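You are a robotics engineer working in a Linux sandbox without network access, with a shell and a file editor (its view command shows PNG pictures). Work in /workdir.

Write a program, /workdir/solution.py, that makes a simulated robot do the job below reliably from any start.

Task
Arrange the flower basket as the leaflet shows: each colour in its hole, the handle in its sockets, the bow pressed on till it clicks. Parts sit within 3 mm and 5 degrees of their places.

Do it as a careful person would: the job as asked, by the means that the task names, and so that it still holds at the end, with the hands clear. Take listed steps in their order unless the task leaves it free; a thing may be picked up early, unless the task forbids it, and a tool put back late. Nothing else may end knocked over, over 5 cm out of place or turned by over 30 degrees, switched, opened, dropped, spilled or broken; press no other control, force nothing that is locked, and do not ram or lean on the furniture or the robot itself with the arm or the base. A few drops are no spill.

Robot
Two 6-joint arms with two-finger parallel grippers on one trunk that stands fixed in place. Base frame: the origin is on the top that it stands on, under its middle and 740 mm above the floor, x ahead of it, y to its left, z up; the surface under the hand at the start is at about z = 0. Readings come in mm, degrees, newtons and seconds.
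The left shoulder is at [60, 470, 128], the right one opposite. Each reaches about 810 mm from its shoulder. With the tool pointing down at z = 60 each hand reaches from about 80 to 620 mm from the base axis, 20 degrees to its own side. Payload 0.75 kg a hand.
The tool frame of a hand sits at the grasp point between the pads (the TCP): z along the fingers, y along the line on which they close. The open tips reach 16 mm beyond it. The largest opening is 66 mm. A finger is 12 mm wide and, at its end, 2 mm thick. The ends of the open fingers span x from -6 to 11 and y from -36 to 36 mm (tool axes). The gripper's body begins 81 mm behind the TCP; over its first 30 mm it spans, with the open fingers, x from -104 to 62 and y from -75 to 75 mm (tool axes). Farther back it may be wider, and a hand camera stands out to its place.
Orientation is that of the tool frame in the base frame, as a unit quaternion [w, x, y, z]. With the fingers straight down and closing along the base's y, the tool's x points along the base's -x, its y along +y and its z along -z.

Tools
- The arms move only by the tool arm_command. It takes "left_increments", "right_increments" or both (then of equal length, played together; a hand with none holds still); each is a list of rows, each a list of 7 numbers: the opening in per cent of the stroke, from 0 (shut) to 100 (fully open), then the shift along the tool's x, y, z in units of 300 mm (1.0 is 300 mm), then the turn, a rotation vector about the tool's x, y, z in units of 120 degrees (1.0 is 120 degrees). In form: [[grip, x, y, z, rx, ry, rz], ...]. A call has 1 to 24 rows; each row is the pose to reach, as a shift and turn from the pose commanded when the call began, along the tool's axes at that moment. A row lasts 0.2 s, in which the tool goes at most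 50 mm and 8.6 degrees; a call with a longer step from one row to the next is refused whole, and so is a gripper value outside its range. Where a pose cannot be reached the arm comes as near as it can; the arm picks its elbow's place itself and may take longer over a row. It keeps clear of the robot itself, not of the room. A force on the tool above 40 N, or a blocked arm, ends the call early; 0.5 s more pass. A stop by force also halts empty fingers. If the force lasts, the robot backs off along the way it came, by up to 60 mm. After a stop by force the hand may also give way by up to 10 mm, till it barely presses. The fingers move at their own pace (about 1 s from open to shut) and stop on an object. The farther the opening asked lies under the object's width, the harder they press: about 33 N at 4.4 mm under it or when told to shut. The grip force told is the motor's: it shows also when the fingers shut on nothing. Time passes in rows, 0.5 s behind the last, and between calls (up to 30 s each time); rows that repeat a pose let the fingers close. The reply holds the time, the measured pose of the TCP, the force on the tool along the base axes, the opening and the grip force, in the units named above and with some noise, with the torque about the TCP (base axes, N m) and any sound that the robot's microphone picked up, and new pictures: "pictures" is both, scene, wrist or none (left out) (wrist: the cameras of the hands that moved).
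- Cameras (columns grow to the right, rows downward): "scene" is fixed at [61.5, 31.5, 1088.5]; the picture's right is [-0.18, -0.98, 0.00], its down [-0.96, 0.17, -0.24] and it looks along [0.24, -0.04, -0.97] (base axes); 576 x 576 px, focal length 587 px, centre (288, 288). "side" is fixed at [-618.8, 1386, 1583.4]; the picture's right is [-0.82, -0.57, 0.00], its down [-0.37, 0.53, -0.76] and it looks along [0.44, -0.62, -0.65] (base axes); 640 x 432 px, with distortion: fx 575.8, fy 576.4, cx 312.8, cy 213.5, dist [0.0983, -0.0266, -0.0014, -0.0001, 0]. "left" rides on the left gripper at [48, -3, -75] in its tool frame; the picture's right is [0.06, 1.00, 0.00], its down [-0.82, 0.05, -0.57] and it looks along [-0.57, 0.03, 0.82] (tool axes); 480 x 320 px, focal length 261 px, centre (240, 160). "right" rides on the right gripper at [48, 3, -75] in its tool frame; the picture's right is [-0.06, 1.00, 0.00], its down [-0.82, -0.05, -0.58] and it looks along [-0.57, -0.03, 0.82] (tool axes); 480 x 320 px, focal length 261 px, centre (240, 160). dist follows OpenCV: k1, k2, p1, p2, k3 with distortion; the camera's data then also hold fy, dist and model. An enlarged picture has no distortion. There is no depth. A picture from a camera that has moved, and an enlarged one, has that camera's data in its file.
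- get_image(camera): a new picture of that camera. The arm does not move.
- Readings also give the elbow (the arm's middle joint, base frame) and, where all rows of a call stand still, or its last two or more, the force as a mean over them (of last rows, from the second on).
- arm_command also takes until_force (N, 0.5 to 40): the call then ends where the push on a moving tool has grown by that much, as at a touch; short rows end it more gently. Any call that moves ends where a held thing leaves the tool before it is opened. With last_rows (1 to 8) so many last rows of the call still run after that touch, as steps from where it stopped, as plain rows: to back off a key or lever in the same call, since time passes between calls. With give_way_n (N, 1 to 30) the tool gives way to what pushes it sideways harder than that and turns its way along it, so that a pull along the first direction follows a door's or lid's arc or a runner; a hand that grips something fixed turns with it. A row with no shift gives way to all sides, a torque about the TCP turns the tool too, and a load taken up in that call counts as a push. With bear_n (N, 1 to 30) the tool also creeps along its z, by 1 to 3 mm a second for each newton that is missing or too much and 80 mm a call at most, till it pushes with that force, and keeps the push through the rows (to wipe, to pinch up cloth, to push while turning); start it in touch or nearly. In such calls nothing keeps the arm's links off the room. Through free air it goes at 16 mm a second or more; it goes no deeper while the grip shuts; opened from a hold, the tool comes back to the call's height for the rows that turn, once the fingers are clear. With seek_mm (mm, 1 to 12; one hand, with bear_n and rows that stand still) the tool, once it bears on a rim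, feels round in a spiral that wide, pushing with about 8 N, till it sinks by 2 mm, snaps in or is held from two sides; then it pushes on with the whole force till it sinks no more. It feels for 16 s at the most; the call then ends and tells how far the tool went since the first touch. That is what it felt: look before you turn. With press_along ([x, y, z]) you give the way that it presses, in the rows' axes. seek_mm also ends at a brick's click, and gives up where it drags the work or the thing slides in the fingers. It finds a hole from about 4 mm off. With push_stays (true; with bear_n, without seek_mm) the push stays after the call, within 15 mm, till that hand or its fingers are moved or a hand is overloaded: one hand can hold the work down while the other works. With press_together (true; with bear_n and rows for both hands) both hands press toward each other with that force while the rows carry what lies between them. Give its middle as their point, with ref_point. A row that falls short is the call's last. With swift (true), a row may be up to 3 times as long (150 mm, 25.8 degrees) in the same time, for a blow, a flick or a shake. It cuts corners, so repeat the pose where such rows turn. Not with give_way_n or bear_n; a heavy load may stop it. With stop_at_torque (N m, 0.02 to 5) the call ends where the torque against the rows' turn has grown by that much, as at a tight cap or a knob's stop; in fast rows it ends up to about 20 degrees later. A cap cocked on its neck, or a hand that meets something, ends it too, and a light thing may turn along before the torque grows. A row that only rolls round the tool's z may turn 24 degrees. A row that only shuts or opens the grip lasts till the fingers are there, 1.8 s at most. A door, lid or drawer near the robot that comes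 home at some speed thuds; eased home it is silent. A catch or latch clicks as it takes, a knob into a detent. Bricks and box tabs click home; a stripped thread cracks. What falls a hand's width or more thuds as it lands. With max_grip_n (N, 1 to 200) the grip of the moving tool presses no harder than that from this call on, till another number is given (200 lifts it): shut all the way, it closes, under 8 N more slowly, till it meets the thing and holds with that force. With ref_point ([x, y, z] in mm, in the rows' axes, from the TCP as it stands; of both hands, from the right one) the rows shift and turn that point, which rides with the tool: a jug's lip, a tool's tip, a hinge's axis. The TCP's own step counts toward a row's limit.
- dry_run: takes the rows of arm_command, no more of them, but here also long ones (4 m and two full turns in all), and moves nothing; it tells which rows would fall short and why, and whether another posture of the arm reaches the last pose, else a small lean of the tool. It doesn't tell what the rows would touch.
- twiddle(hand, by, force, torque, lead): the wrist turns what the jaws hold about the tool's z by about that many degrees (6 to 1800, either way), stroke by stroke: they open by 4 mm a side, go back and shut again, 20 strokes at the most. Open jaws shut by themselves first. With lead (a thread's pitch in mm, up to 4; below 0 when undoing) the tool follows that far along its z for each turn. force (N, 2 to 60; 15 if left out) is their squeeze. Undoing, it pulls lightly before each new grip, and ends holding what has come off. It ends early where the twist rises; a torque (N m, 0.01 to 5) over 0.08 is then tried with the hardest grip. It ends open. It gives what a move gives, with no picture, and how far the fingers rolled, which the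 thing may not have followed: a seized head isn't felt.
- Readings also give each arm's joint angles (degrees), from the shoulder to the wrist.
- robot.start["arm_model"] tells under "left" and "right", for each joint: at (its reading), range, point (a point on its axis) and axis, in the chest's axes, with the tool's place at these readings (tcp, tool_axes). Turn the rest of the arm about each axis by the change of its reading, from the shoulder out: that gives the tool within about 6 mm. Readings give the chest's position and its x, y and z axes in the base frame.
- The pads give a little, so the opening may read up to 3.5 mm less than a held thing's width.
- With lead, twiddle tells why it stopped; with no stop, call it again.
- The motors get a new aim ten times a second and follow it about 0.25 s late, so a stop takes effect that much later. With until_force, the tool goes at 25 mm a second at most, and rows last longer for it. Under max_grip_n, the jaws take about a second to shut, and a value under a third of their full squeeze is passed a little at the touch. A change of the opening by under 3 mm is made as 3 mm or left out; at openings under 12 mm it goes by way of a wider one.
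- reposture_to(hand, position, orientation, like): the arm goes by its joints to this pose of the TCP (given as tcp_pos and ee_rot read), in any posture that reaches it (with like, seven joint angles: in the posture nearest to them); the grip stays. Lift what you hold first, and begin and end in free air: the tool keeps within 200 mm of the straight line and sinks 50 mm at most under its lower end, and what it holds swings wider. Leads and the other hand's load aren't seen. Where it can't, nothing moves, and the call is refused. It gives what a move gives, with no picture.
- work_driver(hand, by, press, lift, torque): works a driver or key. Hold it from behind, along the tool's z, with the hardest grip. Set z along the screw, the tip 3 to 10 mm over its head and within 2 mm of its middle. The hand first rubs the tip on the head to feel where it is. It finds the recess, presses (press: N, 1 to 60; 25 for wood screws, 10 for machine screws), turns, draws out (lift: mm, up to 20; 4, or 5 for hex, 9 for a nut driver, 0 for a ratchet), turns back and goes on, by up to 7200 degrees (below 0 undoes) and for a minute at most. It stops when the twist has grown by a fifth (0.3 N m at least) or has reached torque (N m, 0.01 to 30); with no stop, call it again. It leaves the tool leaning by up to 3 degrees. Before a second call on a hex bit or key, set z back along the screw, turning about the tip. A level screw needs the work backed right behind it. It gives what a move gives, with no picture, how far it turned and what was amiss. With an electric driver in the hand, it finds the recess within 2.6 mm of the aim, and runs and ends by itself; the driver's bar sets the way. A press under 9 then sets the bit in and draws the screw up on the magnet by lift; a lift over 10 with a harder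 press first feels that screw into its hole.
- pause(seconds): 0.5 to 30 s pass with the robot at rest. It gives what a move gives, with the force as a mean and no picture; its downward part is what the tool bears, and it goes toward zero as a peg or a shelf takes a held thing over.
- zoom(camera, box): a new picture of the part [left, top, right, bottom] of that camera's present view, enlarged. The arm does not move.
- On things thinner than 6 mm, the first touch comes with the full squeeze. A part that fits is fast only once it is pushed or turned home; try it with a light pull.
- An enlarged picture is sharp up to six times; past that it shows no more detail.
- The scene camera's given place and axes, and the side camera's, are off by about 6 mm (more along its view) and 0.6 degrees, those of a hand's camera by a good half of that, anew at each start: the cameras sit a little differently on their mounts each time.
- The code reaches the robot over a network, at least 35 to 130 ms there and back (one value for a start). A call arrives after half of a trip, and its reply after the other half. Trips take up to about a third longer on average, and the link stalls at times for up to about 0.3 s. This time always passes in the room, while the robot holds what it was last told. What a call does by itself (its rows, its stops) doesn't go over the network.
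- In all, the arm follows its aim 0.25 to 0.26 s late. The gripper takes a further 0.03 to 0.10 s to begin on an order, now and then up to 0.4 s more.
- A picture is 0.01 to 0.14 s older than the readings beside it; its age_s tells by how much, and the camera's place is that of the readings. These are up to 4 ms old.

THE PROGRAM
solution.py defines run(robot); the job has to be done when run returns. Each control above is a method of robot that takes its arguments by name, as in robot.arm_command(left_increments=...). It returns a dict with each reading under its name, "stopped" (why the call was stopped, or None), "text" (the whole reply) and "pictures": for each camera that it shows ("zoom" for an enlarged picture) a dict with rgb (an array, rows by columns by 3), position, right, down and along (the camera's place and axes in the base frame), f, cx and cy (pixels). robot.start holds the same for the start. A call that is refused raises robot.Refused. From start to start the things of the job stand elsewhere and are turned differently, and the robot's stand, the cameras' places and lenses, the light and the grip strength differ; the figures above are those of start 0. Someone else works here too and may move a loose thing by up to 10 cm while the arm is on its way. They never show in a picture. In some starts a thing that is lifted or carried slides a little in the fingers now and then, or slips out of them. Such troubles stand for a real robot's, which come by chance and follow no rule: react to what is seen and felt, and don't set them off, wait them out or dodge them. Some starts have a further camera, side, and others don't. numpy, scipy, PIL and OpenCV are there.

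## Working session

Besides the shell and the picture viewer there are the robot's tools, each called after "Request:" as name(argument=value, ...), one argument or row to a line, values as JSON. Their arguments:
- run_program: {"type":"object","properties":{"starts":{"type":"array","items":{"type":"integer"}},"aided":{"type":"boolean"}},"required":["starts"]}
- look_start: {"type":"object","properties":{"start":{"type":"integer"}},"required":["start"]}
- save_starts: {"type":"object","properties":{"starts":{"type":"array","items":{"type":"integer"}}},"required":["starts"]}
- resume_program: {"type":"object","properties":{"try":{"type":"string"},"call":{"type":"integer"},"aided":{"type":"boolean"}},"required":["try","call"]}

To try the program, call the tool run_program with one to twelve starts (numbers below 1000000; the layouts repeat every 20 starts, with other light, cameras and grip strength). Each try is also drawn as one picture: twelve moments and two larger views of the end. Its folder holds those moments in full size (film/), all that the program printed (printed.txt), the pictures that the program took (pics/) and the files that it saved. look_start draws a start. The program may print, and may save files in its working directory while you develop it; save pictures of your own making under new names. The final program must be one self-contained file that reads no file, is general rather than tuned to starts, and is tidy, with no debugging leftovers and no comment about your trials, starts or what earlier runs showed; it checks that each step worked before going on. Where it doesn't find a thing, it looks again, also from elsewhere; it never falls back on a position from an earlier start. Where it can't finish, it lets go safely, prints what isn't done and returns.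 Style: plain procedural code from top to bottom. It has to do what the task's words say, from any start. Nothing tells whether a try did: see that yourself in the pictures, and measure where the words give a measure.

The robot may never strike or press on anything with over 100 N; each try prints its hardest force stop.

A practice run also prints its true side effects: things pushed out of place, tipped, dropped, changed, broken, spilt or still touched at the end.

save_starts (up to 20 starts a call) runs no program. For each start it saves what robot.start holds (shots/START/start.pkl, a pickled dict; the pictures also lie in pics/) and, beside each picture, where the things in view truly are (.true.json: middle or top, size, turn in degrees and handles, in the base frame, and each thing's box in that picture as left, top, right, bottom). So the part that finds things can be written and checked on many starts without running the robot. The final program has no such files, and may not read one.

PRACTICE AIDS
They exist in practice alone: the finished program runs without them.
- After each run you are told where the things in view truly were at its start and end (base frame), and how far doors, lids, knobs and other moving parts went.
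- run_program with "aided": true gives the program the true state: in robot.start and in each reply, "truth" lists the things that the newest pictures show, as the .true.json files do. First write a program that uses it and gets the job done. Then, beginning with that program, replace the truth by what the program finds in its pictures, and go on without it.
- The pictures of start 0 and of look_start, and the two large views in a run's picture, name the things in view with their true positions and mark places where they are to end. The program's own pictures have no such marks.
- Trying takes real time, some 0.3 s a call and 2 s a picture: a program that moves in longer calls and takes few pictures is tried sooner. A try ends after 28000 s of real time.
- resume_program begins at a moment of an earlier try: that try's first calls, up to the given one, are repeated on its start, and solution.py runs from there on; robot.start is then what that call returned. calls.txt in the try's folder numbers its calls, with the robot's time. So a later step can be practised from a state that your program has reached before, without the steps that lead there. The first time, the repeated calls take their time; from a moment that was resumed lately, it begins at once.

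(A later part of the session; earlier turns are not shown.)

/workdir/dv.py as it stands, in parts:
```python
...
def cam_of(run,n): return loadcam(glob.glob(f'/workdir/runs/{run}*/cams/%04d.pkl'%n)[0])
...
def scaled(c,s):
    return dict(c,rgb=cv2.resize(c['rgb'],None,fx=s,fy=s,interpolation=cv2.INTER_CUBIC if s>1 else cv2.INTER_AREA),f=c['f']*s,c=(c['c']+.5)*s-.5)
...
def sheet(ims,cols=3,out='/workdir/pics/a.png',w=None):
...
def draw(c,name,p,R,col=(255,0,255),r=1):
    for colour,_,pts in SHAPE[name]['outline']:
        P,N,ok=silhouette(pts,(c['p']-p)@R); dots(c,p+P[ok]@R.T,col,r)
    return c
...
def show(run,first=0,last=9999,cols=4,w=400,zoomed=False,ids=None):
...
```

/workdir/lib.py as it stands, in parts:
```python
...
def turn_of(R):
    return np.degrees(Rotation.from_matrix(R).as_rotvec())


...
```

```bash
cd /workdir && cat src/p3_camera.py
```

```text
# ---------------------------------------------------------------- cameras

def camera(picture):
    u, _, v = np.linalg.svd(np.column_stack([picture['right'], picture['down'], picture['along']]))
    return {'p': np.array(picture['position'], float), 'R': u @ v, 'f': float(picture['f']),
            'c': np.array([picture['cx'], picture['cy']], float) - 0.5, 'rgb': np.asarray(picture['rgb'])}


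def project(cam, points):
    local = (np.asarray(points, float) - cam['p']) @ cam['R']
    return cam['c'] + cam['f'] * local[..., :2] / np.maximum(local[..., 2:], 1e-3)


def rays(cam, uv):
    d = (np.asarray(uv, float) - cam['c']) / cam['f']
    return np.concatenate([d, np.ones_like(d[..., :1])], -1) @ cam['R'].T


def on_level(cam, uv, z):
    d = rays(cam, uv)
    return cam['p'] + d * ((z - cam['p'][2]) / np.minimum(d[..., 2:], -1e-3))


def pixel_grid(cam):
    rows, columns = cam['rgb'].shape[:2]
    return np.stack(np.meshgrid(np.arange(columns), np.arange(rows)), -1).astype(float)


def in_picture(cam, uv, margin=1):
    return np.all((uv >= margin) & (uv <= np.array(cam['rgb'].shape[1::-1]) - 1 - margin), -1)


def sample(image, uv):
    flat = np.asarray(uv, np.float32).reshape(-1, 2)
    count = len(flat)
    flat = np.vstack([flat, np.zeros((-count % 512, 2), np.float32)]).reshape(-1, 512, 2)
    values = cv2.remap(image, flat, None, cv2.INTER_LINEAR, borderMode=cv2.BORDER_REPLICATE)
    return values.reshape((-1,) + image.shape[2:])[:count].reshape(np.shape(uv)[:-1] + image.shape[2:])


def disk(size):
    return cv2.getStructuringElement(cv2.MORPH_ELLIPSE, (int(size) | 1, int(size) | 1))


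def hand_camera(arm, q=None):
    """The true pose of a hand's camera, with its lens and no picture."""
    state = ARM[arm]
    q = state['q'] if q is None else q
    p, R = true_chain(arm, q)[:2]
    e = state['error']
    return {'p': p + R @ (state['mount'][0] + e[6:9]), 'R': R @ turn(e[9:12]) @ state['mount'][1],
            'f': state['lens'][0], 'c': state['lens'][1], 'name': arm, 'tool': (p, R), 'width': state['width'], 'q': q}


def placed_camera(name):
    return STATE['scene'] if name == 'scene' else hand_camera(name)


def with_picture(name, picture):
    seen = camera(picture)
    return dict(placed_camera(name), f=seen['f'], c=seen['c'], rgb=seen['rgb'], images={},
                arms={arm: ARM[arm]['q'] for arm in ARMS})


def finger_mask(cam, margin=1.2):
    """The pixels that a hand's own fingers may hide."""
    images = cam.setdefault('images', {})
    if margin not in images:
        images[margin] = mask = np.zeros(cam['rgb'].shape[:2], np.uint8)
        for points in finger_points(cam['width']) if cam['name'] != 'scene' else []:
            uv = project(cam, cam['tool'][0] + points[points[:, 2] > -50] @ cam['tool'][1].T)
            hull = cv2.convexHull(np.clip(uv, -9000, 9000).astype(np.int32))
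            cv2.fillConvexPoly(mask, hull, 1)
            cv2.polylines(mask, [hull], True, 1, int(2 * margin * cam['f'] / 100) + 1)
    return images[margin]


def look(name):
    return with_picture(name, call('get_image', camera=name)['pictures'][name])


def zoom(name, frame):
    return with_picture(name, call('zoom', camera=name, box=np.round(frame).astype(int).tolist())['pictures']['zoom'])


def look_closely(name, points, margin=10.0):
    """An enlarged picture that holds the points, with a margin in millimetres."""
    cam = placed_camera(name)
    size = 2 * cam['c'] + 1
    points = np.reshape(points, (-1, 3))
    uv = project(cam, points) + 0.5
    pad = (margin * cam['f'] / np.maximum((points - cam['p']) @ cam['R'][:, 2], 20))[:, None]
    low, high = np.clip((uv - pad).min(0), 0, size), np.clip((uv + pad).max(0), 0, size)
    half = size / 2 * np.clip(((high - low) / size).max(), 1 / 6, 1)
    middle = np.clip((low + high) / 2, half, size - half)
    return zoom(name, np.r_[middle - half, middle + half])


# ---------------------------------------------------------------- calibration by the board's grid

def tints(rgb):
    """Warmth and greenness of each pixel, whatever its brightness."""
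    r, g, b = np.moveaxis(np.log(np.asarray(rgb, np.float32) + 4), -1, 0)
    return np.stack([r - b, g - (r + b) / 2], -1)


def grid_points(cam, margin=30):
    """Pixels on the thin bright lines of the board, and their weights."""
    ground = on_level(cam, pixel_grid(cam), BOARD_Z)
    distance = norm(ground - cam['p'])
    inside = (abs(ground[..., 0]) < 135 + margin) & (abs(ground[..., 1]) < 385 + margin)
    inside &= 20 * cam['f'] * (cam['p'][2] - BOARD_Z) / distance ** 2 > 7
    if inside.sum() < 2000:
        return np.zeros((0, 2)), np.zeros(0)
    width = cam['f'] / np.median(distance[inside]) * 0.5
    size = int(2 * np.ceil(1.5 + width) + 1)
    smooth = cv2.medianBlur(cam['rgb'], size + 2)
    light = np.log(smooth.astype(np.float32).mean(-1) + 4)
    tint = tints(smooth)
    grey = (tint[..., 0] < 0.3) & (tint[..., 0] > -0.65) & (abs(tint[..., 1]) < 0.14) & (light > 3.6) & (light < 5.4)
    usable = inside & (cv2.erode(grey.astype(np.uint8), disk(5)) > 0) & (finger_mask(cam, 6) == 0)
    usable &= cv2.morphologyEx(light, cv2.MORPH_GRADIENT, disk(size + 2)) < 0.16
    if usable.sum() < 1000:
        return np.zeros((0, 2)), np.zeros(0)
    ridge = cv2.GaussianBlur(np.log(cam['rgb'].astype(np.float32).mean(-1) + 4) - light, (0, 0), max(0.6, width / 2))
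    ridge -= 0.5 * cv2.blur(ridge, (2 * size + 1, 2 * size + 1))
    noise = 1.48 * np.median(abs(ridge[usable] - np.median(ridge[usable])))
    v, u = np.nonzero(usable & (ridge > max(0.02, 2.8 * noise)))
    keep = slice(None, None, len(u) // 6000 + 1)
    return np.column_stack([u, v])[keep].astype(float), np.minimum(ridge[v, u], 0.12)[keep]


def grid_fit(cam, uv, weight, widths=(3, 2, 1.5, 1, 0.7, 0.7, 0.7)):
    """Moves a camera till the points lie on grid lines. Returns it, its information and a score."""
    p, R = cam['p'], cam['R']
    local = rays(dict(cam, R=np.eye(3)), uv)
    damping = np.diag([1 / 25] * 3 + [1 / np.radians(2) ** 2] * 3)
    each = np.arange(len(uv))
    for width in widths:
        d = local @ R.T
        depth = (BOARD_Z - p[2]) / np.minimum(d[:, 2], -1e-3)
        reach = d * depth[:, None]
        ground = p + reach
        slope = np.concatenate([np.tile(np.eye(2), (len(d), 1, 1)), -(d[:, :2] / d[:, 2:])[..., None]], -1)
        size = np.hypot(norm((slope @ R)[..., :2]) * depth[:, None] / cam['f'], 0.3)
        off = ((ground[:, :2] + [0, 10]) % 20 - 10) / size
        nearer = abs(off).argmin(1)
        off, slope = off[each, nearer], slope[each, nearer] / size[each, nearer, None]
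        J = np.hstack([slope, np.cross(reach, slope)])
        on_grid = (abs(ground[:, 0]) < 131.5) & (abs(ground[:, 1]) < 381.5)
        weighted = J.T * (1.25 * on_grid * weight / (1 + (off / width) ** 2) ** 2)
        information = weighted @ J
        step = np.linalg.solve(information + damping, -weighted @ off)
        p, R = p + step[:3], turn(np.degrees(step[3:])) @ R
    score = np.average(np.exp(-off ** 2 / 2) - np.minimum(0.9, size.sum(1) / 8), weights=weight * on_grid + 1e-9)
    return dict(cam, p=p, R=R), information, score


def grid_search(cam, uv, weight, degrees, millimetres):
    """As grid_fit, for a camera that may be off by this much. It may end whole squares off."""
    ground = on_level(cam, uv, BOARD_Z)
    distance = norm(ground - cam['p'])
    spread = norm(ground - np.median(ground[distance <= np.percentile(distance, 70)], 0))
    order = np.argsort(spread)
    core = order[:max(300, (spread < 80).sum())]
    core = core[::len(core) // 600 + 1]
    d = rays(cam, uv[core])
    steps = np.arange(-(degrees // 1.5), degrees // 1.5 + 1) * 1.5
    height = cam['p'][2] - BOARD_Z
    count = millimetres // (0.025 * height)
    heights = height * (1 + 0.025 * np.arange(-count, count + 1))
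    found = []
    for a, b in itertools.product(steps, steps):
        turns = about(2, steps) @ turn([a, b, 0])
        e = d @ np.swapaxes(turns, 1, 2)
        waves = np.exp(-0.1j * np.pi * heights[:, None, None, None] * e[..., :2] / e[..., 2:])
        sums = np.einsum('hknj,n->hkj', waves, weight[core])
        strength = np.sqrt(abs(sums)).sum(-1)
        i, k = np.unravel_index(strength.argmax(), strength.shape)
        xy = [10, 0] - np.angle(sums[i, k]) * 10 / np.pi
        xy += 20 * np.round((cam['p'][:2] - xy) / 20)
        found.append((strength[i, k], dict(cam, p=np.r_[xy, heights[i] + BOARD_Z], R=turns[k] @ cam['R'])))
    fits = []
    for _, fit in sorted(found, key=lambda f: -f[0])[:4]:
        for radius in (90, 140):
            near = order[:max(300, (spread < radius).sum())]
            fit = grid_fit(fit, uv[near], weight[near], (3, 2, 1.5))[0]
        fits.append(grid_fit(fit, uv, weight))
    return max(fits, key=lambda f: f[2])


def outline_contrast(cam, tint, gap=4.0):
    """How sharply the tint changes across each of the board's two pairs of edges, as this camera would see them."""
    scores = []
    for axis in (0, 1):
        along = np.arange(-BOARD_HALF[1 - axis], BOARD_HALF[1 - axis], 4.0)
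        total = 0.0
        for sign in (-1, 1):
            points = np.zeros((2, len(along), 3))
            points[..., 1 - axis] = along
            points[0, :, axis], points[0, :, 2] = sign * (BOARD_HALF[axis] - gap), BOARD_Z
            points[1, :, axis] = sign * (BOARD_HALF[axis] + gap)
            uv = project(cam, points)
            inner, outer = sample(tint, uv)
            seen = in_picture(cam, uv).all(0) & (inner[:, 0] < 0.3)
            total += np.clip(outer[:, 0] - inner[:, 0], -0.4, 0.4)[seen].sum()
        scores.append(total)
    return np.array(scores)


def count_squares(views):
    """The shift by whole grid squares that fits the cameras to the board's outline, and the weaker contrast."""
    shifts = [np.array([i, j, 0]) for i in range(-60, 61, 20) for j in range(-60, 61, 20)]
    scores = 0
    for cam in views:
        tint = tints(cv2.GaussianBlur(cam['rgb'], (0, 0), 0.7))
        scores = scores + np.array([outline_contrast(dict(cam, p=cam['p'] + shift), tint) for shift in shifts])
    best = scores.sum(1).argmax()
    return shifts[best], scores[best].min()


def joined_points(cam, parts, margin):
    """The grid points of enlarged pictures, as pixels of cam."""
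    points = [grid_points(part, margin) for part in parts]
    uv = [(found[0] - part['c']) * cam['f'] / part['f'] + cam['c'] for found, part in zip(points, parts)]
    return np.vstack(uv), np.concatenate([found[1] for found in points])


def neutral_tint(colours):
    """The tint of a white thing, from colours of the bluish grey board."""
    return np.median(tints(colours), 0) + np.float32([0.08, 0.02])


def find_board(cam):
    """The board's middle and turn in the base frame, from a whole picture of the scene camera."""
    tint = tints(cv2.GaussianBlur(cam['rgb'], (0, 0), 0.7))[..., 0]
    xs, ys = np.arange(-50, 750, 2.0), np.arange(-720, 720, 2.0)
    plane = np.stack([*np.meshgrid(xs, ys, indexing='ij'), np.full((len(xs), len(ys)), 3.0)], -1)
    best = (-np.inf, None, None)
    for yaw in np.arange(-10, 10.1, 1.0):
        uv = project(cam, plane @ about(2, yaw).T)
        flat = sample(tint, uv)
        seen = in_picture(cam, uv)
        score = 0
        for axis, length in ((0, (401, 1)), (1, (1, 151))):
            rise = np.clip(np.roll(flat, -3, axis) - np.roll(flat, 3, axis), -0.4, 0.4) * seen
            rise = cv2.boxFilter(rise.astype(np.float32), -1, length, normalize=False, borderType=cv2.BORDER_CONSTANT)
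            half = int(BOARD_HALF[axis] / 2)
            score = score + (np.roll(rise, -half, axis) - np.roll(rise, half, axis)) * (1 + axis)
        score = cv2.blur(score, (3, 3))[100:300, 220:500]
        i, j = np.unravel_index(score.argmax(), score.shape)
        if score[i, j] > best[0]:
            best = (score[i, j], about(2, yaw) @ [xs[100 + i], ys[220 + j], 0], yaw)
    if best[0] < 100:
        raise Trouble('the parts board was not found')
    return best[1], best[2]


def calibrate_scene():
    """Places the scene camera and, roughly, the arms in the board frame."""
    cam = camera(call('get_image', camera='scene')['pictures']['scene'])
    middle, yaw = find_board(cam)
    B = about(2, -yaw)
    for arm in ARMS:
        ARM[arm]['base'] = (B @ (ARM[arm]['shoulder'] - middle), B)
    STATE['pole'] = B @ -middle
    STATE['scene'] = cam = dict(cam, p=B @ (cam['p'] - middle), R=B @ cam['R'], name='scene')
    views = [look_closely('scene', corners_of([0, y, BOARD_Z], [140, 140, 0]), 0) for y in (-270, 0, 270)]
    uv, weight = joined_points(views[0], views, 10)
    if len(uv) > 500:
        fit, _, score = grid_search(views[0], uv, weight, 1.5, 30)
        if score > 0.3:
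            cam.update(p=fit['p'], R=fit['R'])
            cam['p'] = cam['p'] + count_squares([cam])[0]
    board = [[x, y, BOARD_Z] for x in range(-140, 141, 10) for y in range(-390, 391, 10)]
    STATE['neutral'] = {'scene': neutral_tint(sample(cam['rgb'], project(cam, board)))}


def corners_of(middle, half):
    return np.asarray(middle, float) + np.array(list(itertools.product((-1, 1), repeat=3))) * half


def view_terms(arm, view):
    """By how much a measured camera pose differs from the arm's model, and how the errors would move it."""
    q, p, R, _ = view
    cam = hand_camera(arm, q)
    _, tool, P, A = true_chain(arm, q)

    def spins(axes, points):
        return np.radians(np.hstack([np.cross(axes, cam['p'] - points), axes]))

    def shifts(axes):
        return np.hstack([axes, 0 * axes])

    joints = spins(A, P)
    sag = joints * weight_torque(q)[:, None]
    J = np.vstack([joints, shifts(tool.T), spins(tool.T, cam['p']), shifts(np.eye(3)), spins(np.eye(3), P[0]),
                   sag[1], sag[2], sag[3] + sag[4]]).T
    return np.r_[p - cam['p'], np.radians(turn_of(R @ cam['R'].T))], J


def fit_arm(arm, rounds=1):
    """Fits the arm's errors to all its views; later views count for more."""
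    state = ARM[arm]
    for _ in range(rounds):
        H = np.diag(1 / ERROR_SIZE ** 2)
        g = -H @ state['error']
        for age, view in enumerate(reversed(state['views'])):
            miss, J = view_terms(arm, view)
            weight = view[3] / (1 + miss @ view[3] @ miss / (30 if rounds == 1 else 1e4)) * (0.25 + 0.75 * 0.8 ** age)
            H += J.T @ weight @ J
            g += J.T @ weight @ miss
        state['error'] = state['error'] + np.linalg.solve(H, g)
    state['spread'] = np.linalg.inv(H)


def with_grid(cam, margin):
    """A hand's whole picture with its grid points, from enlarged parts of it where it is too blurred."""
    cam['grid'] = grid_points(cam, margin)
    if len(cam['grid'][0]) < 2500:
        frames = [0, 0, 240, 160], [240, 0, 480, 160], [120, 110, 360, 270]
        cam['grid'] = joined_points(cam, [zoom(cam['name'], frame) for frame in frames], margin)
    return cam


def replaced(cam):
    """A hand's earlier picture, placed by the present calibration."""
    now = hand_camera(cam['name'], cam['q'])
    return dict(cam, p=now['p'], R=now['R'], tool=now['tool'], images={})


def grid_view(cam, fit, information, score):
    """What a grid fit tells about the arm, or None if it is poor or at odds with a good calibration."""
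    state = ARM[cam['name']]
    doubt = np.linalg.inv(16 * information + 1e-6 * np.eye(6)) + np.diag([0.2 ** 2] * 3 + [np.radians(0.05) ** 2] * 3)
    view = (cam['q'], fit['p'], fit['R'], np.linalg.inv(doubt))
    if len(state['views']) >= 5:
        miss, J = view_terms(cam['name'], view)
        if miss @ np.linalg.solve(doubt + J @ state['spread'] @ J.T, miss) > 250:
            return None
    return view if score > 0.3 else None


def learn_from(cam):
    """Adds a hand's picture of the grid to its arm's calibration. True if the picture was of use."""
    state = ARM[cam['name']]
    uv, weight = cam['grid']
    if len(uv) < 400:
        return False
    fit = cam
    if not state['views']:
        fit = grid_search(cam, uv, weight, 10.5, 20)[0]
        shift, contrast = count_squares([fit])
        if contrast < 3:
            return False
        fit = dict(fit, p=fit['p'] + shift)
    elif len(state['views']) < 5:
        fit = grid_search(cam, uv, weight, 3, 8)[0]
        fit = dict(fit, p=fit['p'] + 20 * np.round((cam['p'] - fit['p']) / 20) * [1, 1, 0])
    view = grid_view(cam, *grid_fit(fit, uv, weight))
    if view:
        state['views'] = state['views'][:12] + state['views'][12:][-25:] + [view]
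        fit_arm(cam['name'], 3 if len(state['views']) <= 5 else 1)
    return bool(view)


def look_by_hand(arm):
    """A whole picture of a hand's camera, which also keeps the calibration fresh."""
    cam = look(arm)
    cam['grid'] = grid_points(cam, 10)
    if len(cam['grid'][0]) > 1200:
        learn_from(cam)
    return replaced(cam)


# Tool poses of the left hand, high above all things: x, y, z, heading and lean.
CORNER_VIEWS = [(-20, 300, 235, -10, -10), (-40, 330, 245, 10, -15), (20, 300, 240, 50, -10), (40, 290, 235, 110, -10)]
FURTHER_VIEWS = [(-30, 250, 235, -45, -20), (-70, 130, 225, -80, -5), (-50, 60, 225, -60, 15), (-80, 150, 225, -10, -10),
                 (0, 200, 235, -140, -15), (30, 300, 240, -160, 0), (0, 320, 240, -90, -25), (-20, 260, 235, 0, -20),
                 (-20, 230, 235, 60, -10), (-50, 330, 240, 10, 0)]


def calibrate_arm(arm):
    """Shows the hand's camera the board from many postures, high above all things. Returns the pictures."""
    s, state = SIDE[arm], ARM[arm]
    for attempt in range(3):
        state.update(views=[], error=0 * ERROR_SIZE)
        pictures = []
        for x, y, z, heading, lean in CORNER_VIEWS[attempt:] + FURTHER_VIEWS:
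            q = joints_for(arm, np.array([x, s * y, z]), pointing(s * heading, lean))
            if within_limits(q) and bool(state['views']) != ((x, y, z, heading, lean) in CORNER_VIEWS):
                sweep(arm, [q])
                pictures.append(with_grid(look(arm), 10 if state['views'] else 60))
                learn_from(pictures[-1])
        if len(state['views']) < 5:
            continue
        for _ in range(2):
            fit_arm(arm)
            state['error'][12:15] += count_squares(map(replaced, pictures))[0]
            views = [grid_view(cam, *grid_fit(replaced(cam), *cam['grid'])) for cam in pictures if len(cam['grid'][0]) > 400]
            state['views'] = [view for view in views if view]
        if len(state['views']) >= 7:
            fit_arm(arm)
            STATE['neutral'][arm] = neutral_tint(np.vstack([sample(cv2.medianBlur(cam['rgb'], 9), cam['grid'][0]) for cam in pictures
                                                            if len(cam['grid'][0])]))
            return [replaced(cam) for cam in pictures]
    raise Trouble('the ' + arm + ' arm could not be calibrated on the board')


PARK = np.array([12.0, -24, 104, 0, 85, 0])


def park_joints(arm):
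    return PARK * [SIDE[arm], 1, 1, 1, 1, 1]


def clear_the_view():
    """Lifts both hands and swings them out beside the board."""
    for arm in ARMS:
        p, R = chain(ARM[arm]['q'])[:2]
        high = solve_chain(p * [0.93, 0.93, 0] + Z * max(p[2], 140), R)
        reset_aim(arm, high)
        sweep(arm, [park_joints(arm)])
```

```bash
cd /workdir && for s in 5 2 8 13 1 12; do echo == $s; ./lg 023_start$s 'down|sits handle|refit handle' 200 | tail -22; done
```

```text
== 5
[291 293s] down [-1.33  0.99  2.87 -1.14  0.99  2.3 ] [4.4 4.4 3.5]
[298 298s] refit handle score 0.55 shares [1.   0.88 0.83 0.88] p [ -1.78   0.92 187.15] z [-0.01  0.01  1.  ] moved [ 0.95 -0.01  0.87] 0.24
[298 298s] sits handle [-1.85  1.56  3.45] [-0.43 -0.66 -0.37]
[311 316s] refit handle score 0.7 shares [0.89 0.98] p [ -0.55   1.97 188.48] z [-0.01  0.01  1.  ] moved [1.23 1.05 1.33] 0.25
[311 316s] sits handle [-0.62  2.61  4.78] [-0.44 -0.41 -0.3 ]
[316 325s] refit handle score 0.65 shares [0.57 0.89 0.89] p [ -0.53   2.41 188.25] z [-0.01  0.01  1.  ] moved [ 0.02  0.44 -0.24] 0.28
[408 399s] down [ 0.33 -1.02  1.46  0.89 -1.02  1.95] [ 3.6 -5.   3.8]
[415 404s] refit handle score 0.48 shares [0.   0.89 0.78 0.9 ] p [ -0.3    0.46 186.25] z [-0.01 -0.    1.  ] moved [-0.88  0.68  0.84] 0.58
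[415 404s] sits handle [-0.7   0.16  2.55] [ 0.01 -0.71  0.13]
[428 422s] refit handle score 0.68 shares [0.89 0.97] p [ -0.41   1.01 186.19] z [-0.    0.01  1.  ] moved [-0.11  0.56 -0.06] 0.66
[428 422s] sits handle [-0.8   0.72  2.49] [-0.48 -0.26 -0.18]
[433 431s] refit handle score 0.65 shares [0.5  0.86 0.9 ] p [ -0.39   2.15 186.73] z [-0.01  0.02  1.  ] moved [0.02 1.14 0.54] 0.59
[489 481s] down [ 1.4  -2.26  1.18  1.57 -2.25  3.51] [ 2.8 -4.6  3.6]
[496 486s] refit handle score 0.49 shares [0.   0.9  0.82 0.91] p [ -0.91   0.34 187.15] z [-0.01 -0.    1.  ] moved [-2.22 -0.1   1.12] 1.07
[496 486s] sits handle [-1.42  0.06  3.45] [ 0.   -0.85  0.71]
[509 504s] refit handle score 0.67 shares [0.89 0.97] p [ -0.29   1.28 186.14] z [-0.    0.01  1.  ] moved [ 0.62  0.93 -1.01] 0.96
[509 504s] sits handle [-0.8   1.    2.44] [-0.72 -0.23 -0.08]
[514 513s] refit handle score 0.64 shares [0.53 0.87 0.89] p [ -0.29   1.46 186.37] z [-0.01  0.01  1.  ] moved [-0.    0.18  0.23] 0.24
[569 563s] down [-0.21  0.49  0.31 -0.35  0.49  0.75] [ 2.9 -3.5  2.4]
[576 568s] refit handle score 0.48 shares [0.   0.89 0.86 0.91] p [ -0.07   0.19 185.31] z [-0.02 -0.01  1.  ] moved [-0.59 -1.27  1.07] 1.33
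[576 568s] sits handle [-0.35 -0.32  1.6 ] [ 0.36 -1.02  0.21]
[638 639s] down [ 0.8  -0.    1.84] [4.  4.6 1.3]
== 2
[229 307s] down [ 0.21 -0.11  0.69 -0.12 -0.11  0.9 ] [0.5 0.1 0.6]
[248 332s] refit handle score 0.67 shares [0.86 0.93] p [ -35.43 -249.95  170.22] z [-0.01  0.    1.  ] moved [ 0.19  0.21 -0.49] 0.66
[248 332s] sits handle [ -35.33 -249.84  -13.59] [-0.21 -0.09 -0.12]
[253 341s] refit handle score 0.66 shares [0.85 0.92 0.9 ] p [ -35.33 -249.    169.69] z [-0.01  0.01  1.  ] moved [ 0.1   0.96 -0.53] 0.64
[306 390s] down [0.54 1.62 1.42 0.89 1.62 1.98] [3.9 6.5 4.9]
[313 395s] refit handle score 0.61 shares [1.   0.84 0.84 0.75] p [ -0.01  -0.2  186.41] z [ 0. -0.  1.] moved [ 2.14 -0.54  0.93] 1.13
[313 395s] sits handle [0.7  0.5  2.61] [ 0.13  0.35 -0.39]
[326 416s] refit handle score 0.72 shares [0.97 0.9 ] p [  0.15  -1.39 186.49] z [-0.   -0.01  1.  ] moved [ 0.17 -1.2   0.08] 0.38
[326 416s] sits handle [ 0.86 -0.7   2.69] [ 0.35  0.03 -0.21]
[331 424s] refit handle score 0.72 shares [0.82 0.95 0.9 ] p [  0.15  -2.28 186.18] z [-0.   -0.01  1.  ] moved [-0.   -0.89 -0.31] 0.33
[412 493s] down [-0.69  1.02  2.42 -0.24  1.02  1.75] [2.8 3.6 4. ]
[419 498s] refit handle score 0.66 shares [0.93 0.91 0.82 0.98] p [ -1.23   1.16 186.13] z [-0.01  0.01  1.  ] moved [2.62 0.2  0.28] 0.69
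[419 498s] sits handle [-0.35  1.9   2.33] [-0.47 -0.26 -0.11]
[473 568s] down [-0.24 -0.54  2.33] [2.8 5.1 2. ]
== 8
[169 194s] down [-0.2  -0.38  0.62  0.06 -0.38 -0.69] [ 0.  -2.1  6.6]
[188 219s] refit handle score 0.7 shares [0.96 0.92] p [ -35.36 -250.71  170.09] z [-0. -0.  1.] moved [ 0.17  0.3  -0.55] 0.44
[188 219s] sits handle [ -35.87 -250.89  -13.35] [ 0.06 -0.14 -0.29]
[194 229s] refit handle score 0.7 shares [0.85 0.96 0.86] p [ -35.37 -251.36  170.38] z [ 0. -0.  1.] moved [-0.01 -0.65  0.29] 0.26
[247 278s] down [ 0.32  2.13  0.95 -0.18  2.12  3.16] [3.5 5.8 4.8]
[254 282s] refit handle score 0.67 shares [1.   0.88 0.88 0.85] p [  0.06   0.01 187.33] z [-0.  0.  1.] moved [-1.04 -0.4   1.85] 0.89
[254 282s] sits handle [-0.16 -0.57  3.89] [ 0.02 -0.05  0.43]
[267 302s] refit handle score 0.77 shares [0.84 0.84] p [  0.73   2.15 190.08] z [-0.01  0.01  1.  ] moved [0.66 2.13 2.76] 0.58
[267 302s] sits handle [0.5  1.56 6.65] [-0.43 -0.43 -0.32]
[273 314s] refit handle score 0.73 shares [0.61 0.8  0.83] p [  0.43   0.93 191.32] z [-0.01 -0.    1.  ] moved [-0.3  -1.22  1.24] 0.54
[325 359s] down [ 0.41 -1.68  1.05  0.43 -1.66  3.46] [ 3.5 -6.1  3. ]
[332 363s] refit handle score 0.66 shares [0.96 0.94 0.87 0.96] p [  0.63   0.72 185.82] z [0. 0. 1.] moved [-1.82 -0.61  0.15] 0.87
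[332 363s] sits handle [0.32 0.21 2.38] [-0.2   0.12  0.02]
[389 429s] down [ 0.04 -1.1   2.88] [1.7 1.5 2.1]
== 13
[236 272s] down [-0.19  0.08 -0.26 -0.01  0.08 -0.48] [ 0.5 -1.3  2.2]
[255 295s] refit handle score 0.65 shares [0.91 0.78] p [ -35.72 -250.32  170.51] z [-0.02 -0.01  1.  ] moved [-0.67 -0.05  1.49] 1.4
[255 295s] sits handle [ -36.3  -249.95  -13.24] [ 0.55 -1.31  0.29]
[261 305s] refit handle score 0.66 shares [0.86 0.95 0.92] p [ -35.09 -249.93  169.6 ] z [-0.  0.  1.] moved [ 0.64  0.39 -0.91] 1.45
[312 348s] down [0.38 0.19 1.46 0.68 0.19 1.24] [3.8 3.8 4.4]
[319 353s] refit handle score 0.59 shares [1.   0.88 0.88 0.79] p [  0.43   0.65 186.21] z [ 0. -0.  1.] moved [2.32 0.69 1.12] 0.94
[319 353s] sits handle [0.59 1.11 2.46] [ 0.    0.11 -0.11]
[332 370s] refit handle score 0.7 shares [0.86 0.93] p [  0.55   0.62 184.84] z [ 0. -0.  1.] moved [ 0.13 -0.03 -1.37] 0.22
[332 370s] sits handle [0.72 1.08 1.09] [-0.18 -0.02  0.05]
[386 434s] down [0.13 0.9  2.6 ] [3.2 5.1 1.5]
== 1
[414 422s] sits handle [-1.14 -2.59  2.32] [ 1.15 -0.17  0.26]
[472 479s] down [0.06 0.77 3.15] [2.1 4.7 1.9]
[172 194s] down [ 0.51 -0.47  0.53  0.26 -0.47  0.04] [0.1 1.1 2.1]
[191 217s] refit handle score 0.7 shares [0.94 0.97] p [ -35.45 -250.5   168.67] z [-0.   -0.01  1.  ] moved [-0.02 -1.   -1.05] 0.5
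[191 217s] sits handle [ -35.92 -250.67  -15.2 ] [ 0.33 -0.19 -0.22]
[196 225s] refit handle score 0.69 shares [0.63 0.94 0.93] p [ -35.37 -251.05  167.79] z [-0.   -0.01  1.  ] moved [ 0.08 -0.55 -0.89] 0.11
[252 271s] down [0.48 3.56 0.23 0.04 3.51 3.96] [3.4 6.2 4.4]
[259 275s] refit handle score 0.63 shares [0.9  0.85 0.93 0.83] p [  0.19  -0.91 186.67] z [-0.   -0.01  1.  ] moved [-1.9  -0.49  0.75] 1.22
[259 275s] sits handle [-0.24 -0.82  2.79] [ 0.33 -0.06  0.14]
[272 295s] refit handle score 0.77 shares [0.91 0.91] p [ -0.24   1.2  186.26] z [-0.    0.01  1.  ] moved [-0.43  2.11 -0.41] 1.01
[272 295s] sits handle [-0.67  1.29  2.39] [-0.67 -0.24  0.01]
[325 348s] down [0.08 0.45 1.23] [3.4 6.  2.3]
[236 272s] down [-0.19  0.08 -0.26 -0.01  0.08 -0.48] [ 0.5 -1.3  2.2]
[255 295s] refit handle score 0.65 shares [0.91 0.78] p [ -35.72 -250.32  170.51] z [-0.02 -0.01  1.  ] moved [-0.67 -0.05  1.49] 1.4
[255 295s] sits handle [ -36.3  -249.95  -13.24] [ 0.55 -1.31  0.29]
[261 305s] refit handle score 0.66 shares [0.86 0.95 0.92] p [ -35.09 -249.93  169.6 ] z [-0.  0.  1.] moved [ 0.64  0.39 -0.91] 1.45
[312 348s] down [0.38 0.19 1.46 0.68 0.19 1.24] [3.8 3.8 4.4]
[319 353s] refit handle score 0.59 shares [1.   0.88 0.88 0.79] p [  0.43   0.65 186.21] z [ 0. -0.  1.] moved [2.32 0.69 1.12] 0.94
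[319 353s] sits handle [0.59 1.11 2.46] [ 0.    0.11 -0.11]
[332 370s] refit handle score 0.7 shares [0.86 0.93] p [  0.55   0.62 184.84] z [ 0. -0.  1.] moved [ 0.13 -0.03 -1.37] 0.22
[332 370s] sits handle [0.72 1.08 1.09] [-0.18 -0.02  0.05]
[386 434s] down [0.13 0.9  2.6 ] [3.2 5.1 1.5]
== 12
[172 194s] down [ 0.51 -0.47  0.53  0.26 -0.47  0.04] [0.1 1.1 2.1]
[191 217s] refit handle score 0.7 shares [0.94 0.97] p [ -35.45 -250.5   168.67] z [-0.   -0.01  1.  ] moved [-0.02 -1.   -1.05] 0.5
[191 217s] sits handle [ -35.92 -250.67  -15.2 ] [ 0.33 -0.19 -0.22]
[196 225s] refit handle score 0.69 shares [0.63 0.94 0.93] p [ -35.37 -251.05  167.79] z [-0.   -0.01  1.  ] moved [ 0.08 -0.55 -0.89] 0.11
[252 271s] down [0.48 3.56 0.23 0.04 3.51 3.96] [3.4 6.2 4.4]
[259 275s] refit handle score 0.63 shares [0.9  0.85 0.93 0.83] p [  0.19  -0.91 186.67] z [-0.   -0.01  1.  ] moved [-1.9  -0.49  0.75] 1.22
[259 275s] sits handle [-0.24 -0.82  2.79] [ 0.33 -0.06  0.14]
[272 295s] refit handle score 0.77 shares [0.91 0.91] p [ -0.24   1.2  186.26] z [-0.    0.01  1.  ] moved [-0.43  2.11 -0.41] 1.01
[272 295s] sits handle [-0.67  1.29  2.39] [-0.67 -0.24  0.01]
[325 348s] down [0.08 0.45 1.23] [3.4 6.  2.3]
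```

```bash
cd /workdir && cp -r src bak/src_024 && sed -n '245,270p' runs/023_start8/calls.txt | cut -c1-110; cat > solution.py <<'E'
def run(robot):
    r = robot.get_image(camera='scene')
    for t in r['truth']:
        if 'handle' in t['name'] or 'basket' in t['name'] or 'block' in t['name']: print(t)
E
```

```text
245 275.6 s arm_command
246 276.9 s arm_command
247 277.7 s arm_command
248 278.7 s arm_command
249 280.5 s arm_command
250 282.2 s arm_command
251 282.3 s zoom
252 282.4 s zoom
253 282.5 s zoom
254 282.7 s zoom
255 288.5 s arm_command
256 291.2 s arm_command
257 295.7 s arm_command
258 295.9 s zoom
259 296.0 s zoom
260 296.1 s zoom
261 296.3 s zoom
262 296.4 s zoom
263 296.6 s zoom
264 297.1 s zoom
265 301.8 s arm_command
266 301.9 s get_image
267 302.0 s zoom
268 306.8 s arm_command
269 308.0 s arm_command
270 312.5 s arm_command
```

Request:
resume_program(
  try="023_start8",
  call=262,
  aided=true,
)

```text
start 8: the program ran to its end; ended at 297 s after 1 calls; force stops 0; side effects: none; picture: runs/024_start8/film.png
truly, at the start (base frame, mm): stem block middle [319.0, 329.0, 24.0], turned -176.0 degrees; red bud bunch middle [477.0, 397.0, 12.0], turned -20.0 degrees; yellow bud bunch middle [492.0, -323.0, 12.0], turned -28.0 degrees; blue bud bunch middle [549.0, -266.0, 8.0], turned -26.0 degrees; pink bud bunch middle [501.0, 113.0, 12.0], turned -78.0 degrees; white bud bunch middle [421.0, 225.0, 61.0], turned -90.0 degrees; purple bud bunch middle [421.0, -270.0, 61.0], turned -90.0 degrees; green bud bunch middle [419.0, 334.0, 61.0], turned -90.0 degrees; orange bud bunch middle [421.0, -160.0, 61.0], turned -90.0 degrees; basket handle middle [310.0, -245.0, 97.0], turned -90.0 degrees; ribbon bow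 middle [202.0, -229.0, 14.0], turned 177.0 degrees; cane flower basket middle [345.0, 5.0, 32.0], turned -90.0 degrees; grey parts board middle [345.0, 5.0, 19.0], turned -90.0 degrees; basket leaflet middle [630.0, 5.0, 133.0], turned -90.0 degrees
truly, at the end (base frame, mm): stem block middle [345.0, 5.0, 46.0], turned 90.0 degrees; red bud bunch middle [477.0, 397.0, 12.0], turned -20.0 degrees; yellow bud bunch middle [492.0, -323.0, 12.0], turned -28.0 degrees; blue bud bunch middle [549.0, -266.0, 8.0], turned -26.0 degrees; pink bud bunch middle [501.0, 113.0, 12.0], turned -78.0 degrees; white bud bunch middle [421.0, 225.0, 61.0], turned -90.0 degrees; purple bud bunch middle [421.0, -270.0, 61.0], turned -90.0 degrees; green bud bunch middle [419.0, 334.0, 61.0], turned -90.0 degrees; orange bud bunch middle [421.0, -160.0, 61.0], turned -90.0 degrees; basket handle middle [345.0, 5.0, 113.0], turned -90.0 degrees; ribbon bow middle [202.0, -229.0, 14.0], turned 177.0 degrees
{'name': 'stem block', 'centre': [345.0, 5.0, 46.0], 'size': [130.0, 56.0, 36.0], 'yaw': 90.0, 'tilt': 0, 'foot_top_z': [28.0, 64.0]}
{'name': 'basket handle', 'centre': [345.0, 5.0, 113.0], 'size': [163.0, 12.0, 172.0], 'yaw': -90.0, 'tilt': 0, 'foot_top_z': [27.0, 199.0]}
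```

```bash
cd /workdir && ls runs/023_start8/cams | tr '\n' ' ' | cut -c1-900; python3 -c "
from dv import *
show('023_start8',ids=[251,252,264,267,273],cols=3,w=520)"
```

```text
0006.pkl 0007.pkl 0008.pkl 0010.pkl 0011.pkl 0012.pkl 0013.pkl 0015.pkl 0016.pkl 0017.pkl 0018.pkl 0020.pkl 0021.pkl 0022.pkl 0023.pkl 0025.pkl 0026.pkl 0027.pkl 0028.pkl 0030.pkl 0032.pkl 0033.pkl 0034.pkl 0035.pkl 0037.pkl 0038.pkl 0039.pkl 0040.pkl 0042.pkl 0043.pkl 0044.pkl 0045.pkl 0047.pkl 0048.pkl 0049.pkl 0050.pkl 0052.pkl 0053.pkl 0054.pkl 0055.pkl 0057.pkl 0058.pkl 0059.pkl 0060.pkl 0063.pkl 0065.pkl 0067.pkl 0069.pkl 0070.pkl 0071.pkl 0072.pkl 0074.pkl 0076.pkl 0078.pkl 0079.pkl 0080.pkl 0081.pkl 0083.pkl 0084.pkl 0085.pkl 0086.pkl 0088.pkl 0090.pkl 0091.pkl 0092.pkl 0093.pkl 0095.pkl 0096.pkl 0097.pkl 0098.pkl 0100.pkl 0101.pkl 0102.pkl 0103.pkl 0104.pkl 0105.pkl 0106.pkl 0107.pkl 0108.pkl 0109.pkl 0110.pkl 0111.pkl 0112.pkl 0113.pkl 0116.pkl 0117.pkl 0118.pkl 0120.pkl 0121.pkl 0127.pkl 0128.pkl 0140.pkl 0142.pkl 0146.pkl 0147.pkl 0148.pkl 0149.pkl 0154.pkl 0155.pkl 0156.pkl 
```

View /workdir/pics/a.png

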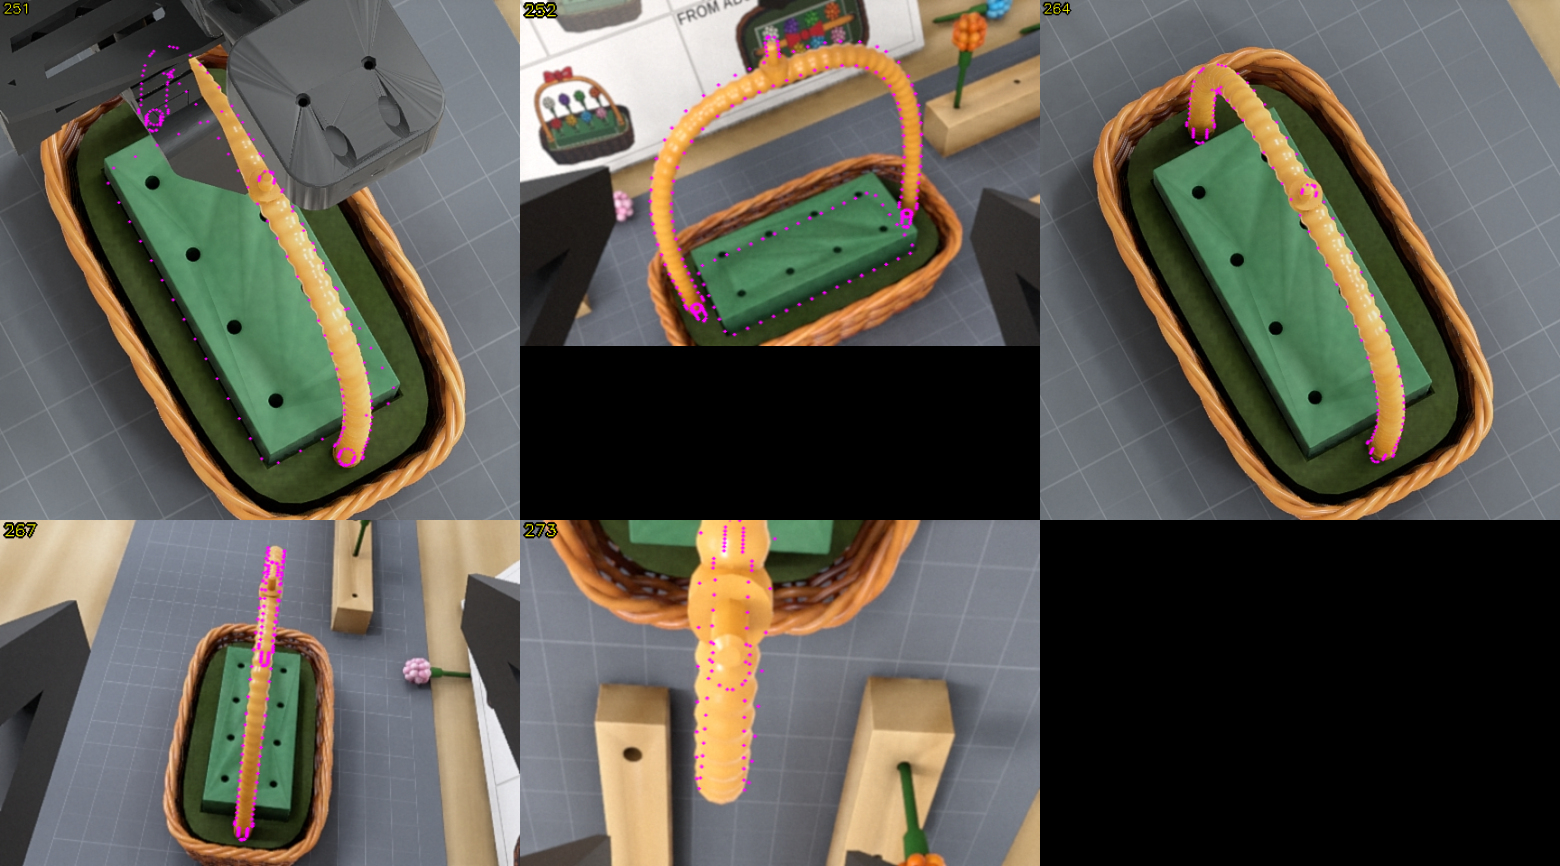

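```bash
cd /workdir && python3 -c "
from dv import *
c=scaled(cam_of('023_start8',252),3)
for name,p,R,cp in pickle.load(open('runs/023_start8/fits/0252.pkl','rb')):
    print(name,p,turn_of(R),cp-c['p'])
    if name=='handle': draw(dict(c,p=cp),name,p,R,r=1.5); draw(c,name,np.array([0,0,184.5]),np.eye(3),(0,255,255),1.5)
c['rgb']=c['rgb'][:900,300:1250]
sheet([c],1)"
```

```text
basket [-0.1   0.56 44.16] [-0.03 -0.07  0.04] [0. 0. 0.]
handle [  0.06   0.01 187.33] [-0.01 -0.12  0.47] [ 0.49 -0.05  0.28]
```

View /workdir/pics/a.png

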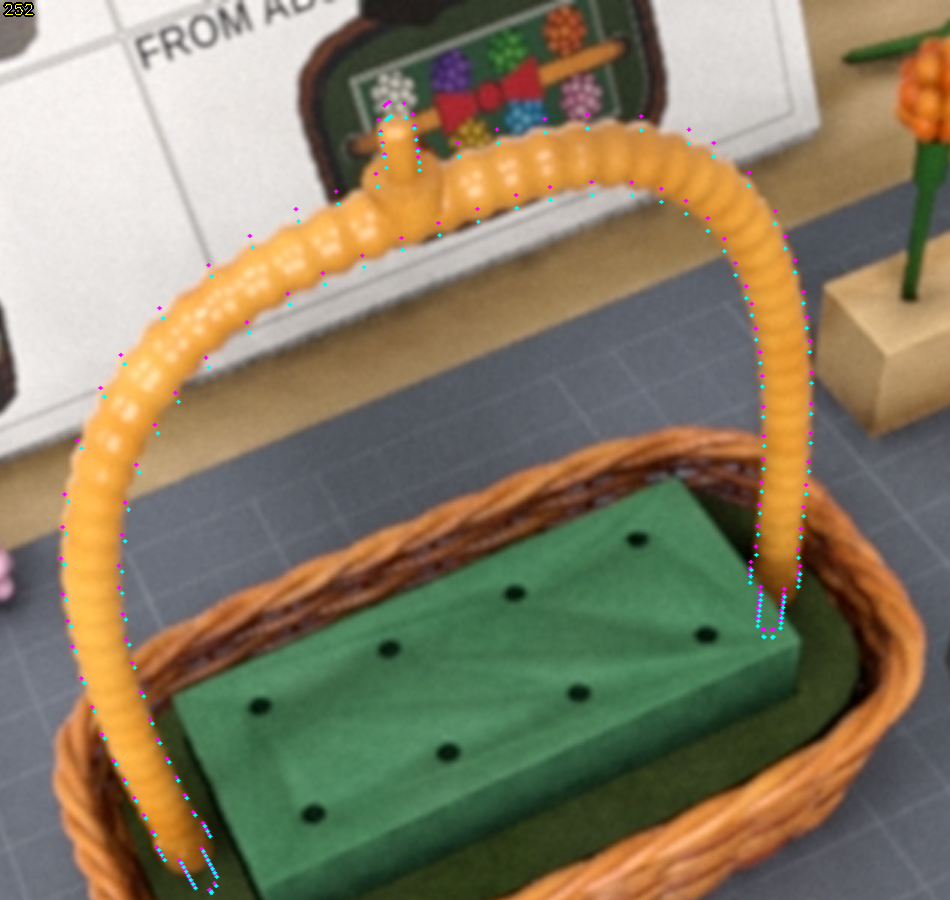

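```bash
cd /workdir && ./lg 019_start8 'anchor|sits|refit block|refit basket' 170 | head -60; ls runs/019_start8
```

```text
[117 135s] refit basket score 0.79 shares [0.97 1.  ] p [ 0.49  0.16 44.67] z [-0.   -0.01  1.  ] moved [ 0.64 -0.27  0.03] 0.11
[121 139s] refit block score 0.88 shares [1. 1.] p [-25.94 324.04  40.78] z [-0. -0.  1.] moved [ 0.17  0.26 -1.19] 0.06
[128 153s] refit block score 0.91 shares [1. 1. 1.] p [-26.03 324.02  41.05] z [-0. -0.  1.] moved [-0.08 -0.02  0.27] 0.05
[148 184s] anchor basket [0.98 0.   0.88] [0.14 0.25 0.  ] [-0.    0.    0.28]
[158 191s] anchor basket [0.96 0.   0.94] [0.2  0.14 0.  ] [0.   0.   0.11]
[169 199s] anchor basket [0.98 0.   0.94] [ 0.18 -0.16  0.  ] [0.  0.  0.1]
[174 203s] anchor basket [0.97 0.   0.94] [-0.07  0.13  0.  ] [ 0.    0.   -0.04]
[180 207s] anchor basket [0.96 0.   1.  ] [0.01 0.07 0.  ] [0.   0.   0.01]
[191 214s] anchor basket [0.99 0.   1.  ] [-0.05 -0.06 -0.  ] [0.   0.   0.01]
[200 222s] refit block score 0.7 shares [1.   1.   0.84] p [ 0.05  0.51 62.75] z [-0. -0.  1.] moved [ 0.08  0.03 -1.03] 0.53
[265 315s] anchor block [0.98 1.   1.  ] [ 0.22 -0.01  0.  ] [ 0.    0.   -0.02]
[272 320s] anchor block [0.98 1.   0.72] [-0.09  0.14  0.  ] [ 0.   -0.    0.03]
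[279 324s] anchor block [1.   0.91 0.69] [-0.05  0.01  0.  ] [ 0. -0.  0.]
[332 393s] anchor block [0.98 0.96 0.91] [-0.1   0.15  0.  ] [-0.  -0.   0.1]
[339 398s] anchor block [0.98 0.47 0.89] [ 0.14 -0.2   0.  ] [-0.   -0.   -0.03]
[344 402s] anchor block [0.98 1.   0.9 ] [-0.16  0.19  0.  ] [ 0.   -0.    0.05]
[354 409s] anchor block [0.98 1.   0.94] [-0.05  0.01  0.  ] [ 0.   -0.   -0.03]
[359 413s] anchor block [0.98 1.   0.93] [-0.02 -0.03  0.  ] [ 0.   -0.    0.01]
[367 418s] anchor block [0.98 1.   0.86] [0.06 0.07 0.  ] [ 0.   -0.   -0.03]
[378 426s] anchor block [0.98 0.98 0.83] [-0.09 -0.05  0.  ] [ 0. -0.  0.]
[429 496s] anchor block [0.95 0.97 1.  ] [-0.33  0.05  0.  ] [-0.    0.   -0.37]
[436 501s] anchor block [0.93 0.93 1.  ] [0.04 0.04 0.  ] [ 0.    0.   -0.02]
[447 508s] anchor block [0.97 0.72 1.  ] [-0.04  0.08  0.  ] [ 0.    0.   -0.03]
[495 573s] anchor block [1.   0.67 0.87] [0.12 0.04 0.  ] [-0.   -0.   -0.16]
[502 578s] anchor block [1.   0.5  0.98] [ 0.16 -0.19  0.  ] [-0.   -0.   -0.04]
[513 585s] anchor block [1.   0.65 0.98] [0.15 0.2  0.  ] [-0.   -0.    0.27]
[564 659s] anchor block [0.25 0.9  0.64] [-0.09 -0.17  0.  ] [ 0.   -0.    0.01]
[573 665s] anchor block [0.25 0.88 0.42] [-0.04 -0.2   0.  ] [-0.   -0.    0.07]
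[582 670s] anchor block [0.42 0.92 0.53] [0.17 0.23 0.  ] [-0.   -0.    0.04]
[631 738s] anchor block [0.08 0.86 0.74] [-0.06  0.23  0.  ] [-0.   -0.    0.05]
[640 744s] anchor block [0.   0.89 0.7 ] [-0.03 -0.14  0.  ] [ 0.   -0.    0.03]
[645 749s] anchor block [0.08 0.85 0.75] [-0.03 -0.01  0.  ] [ 0.   -0.   -0.07]
[655 756s] anchor block [0.08 0.98 0.87] [0.02 0.07 0.  ] [-0.   -0.    0.05]
[663 761s] anchor block [0.   0.92 0.93] [0.28 0.03 0.  ] [ 0.   -0.    0.06]
[715 834s] anchor block [0.82 0.87 0.85] [ 0.34 -0.49  0.  ] [-0.   -0.   -0.15]
[725 841s] anchor block [0.85 0.89 0.86] [-0.02 -0.35  0.  ] [-0.   -0.   -0.19]
[736 848s] anchor block [0.82 0.47 0.71] [0.22 0.   0.  ] [-0.   -0.    0.03]
[787 917s] anchor block [0.81 0.85 0.69] [-0.1   0.27  0.  ] [ 0.   -0.   -0.27]
[800 928s] anchor block [0.11 0.56 0.34] [ 1.37 -0.25  0.  ] [-0.   -0.    0.05]
[805 932s] anchor block [0.09 0.18 0.09] [ 0.52 -0.57  0.  ] [ 0.   -0.   -0.02]
calls.txt
cams
ck_block.pkl
ck_block_in.pkl
ck_block_over.pkl
ck_blue.pkl
ck_blue_in.pkl
ck_blue_over.pkl
ck_green.pkl
ck_green_in.pkl
ck_green_over.pkl
ck_pink.pkl
ck_pink_in.pkl
ck_pink_over.pkl
ck_purple.pkl
ck_purple_in.pkl
ck_purple_over.pkl
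ck_red.pkl
ck_red_in.pkl
ck_red_over.pkl
ck_white.pkl
ck_white_in.pkl
ck_white_over.pkl
ck_yellow.pkl
ck_yellow_in.pkl
ck_yellow_over.pkl
film
film.png
fits
log.txt
moves.pkl
pics
printed.txt
solution.py
```

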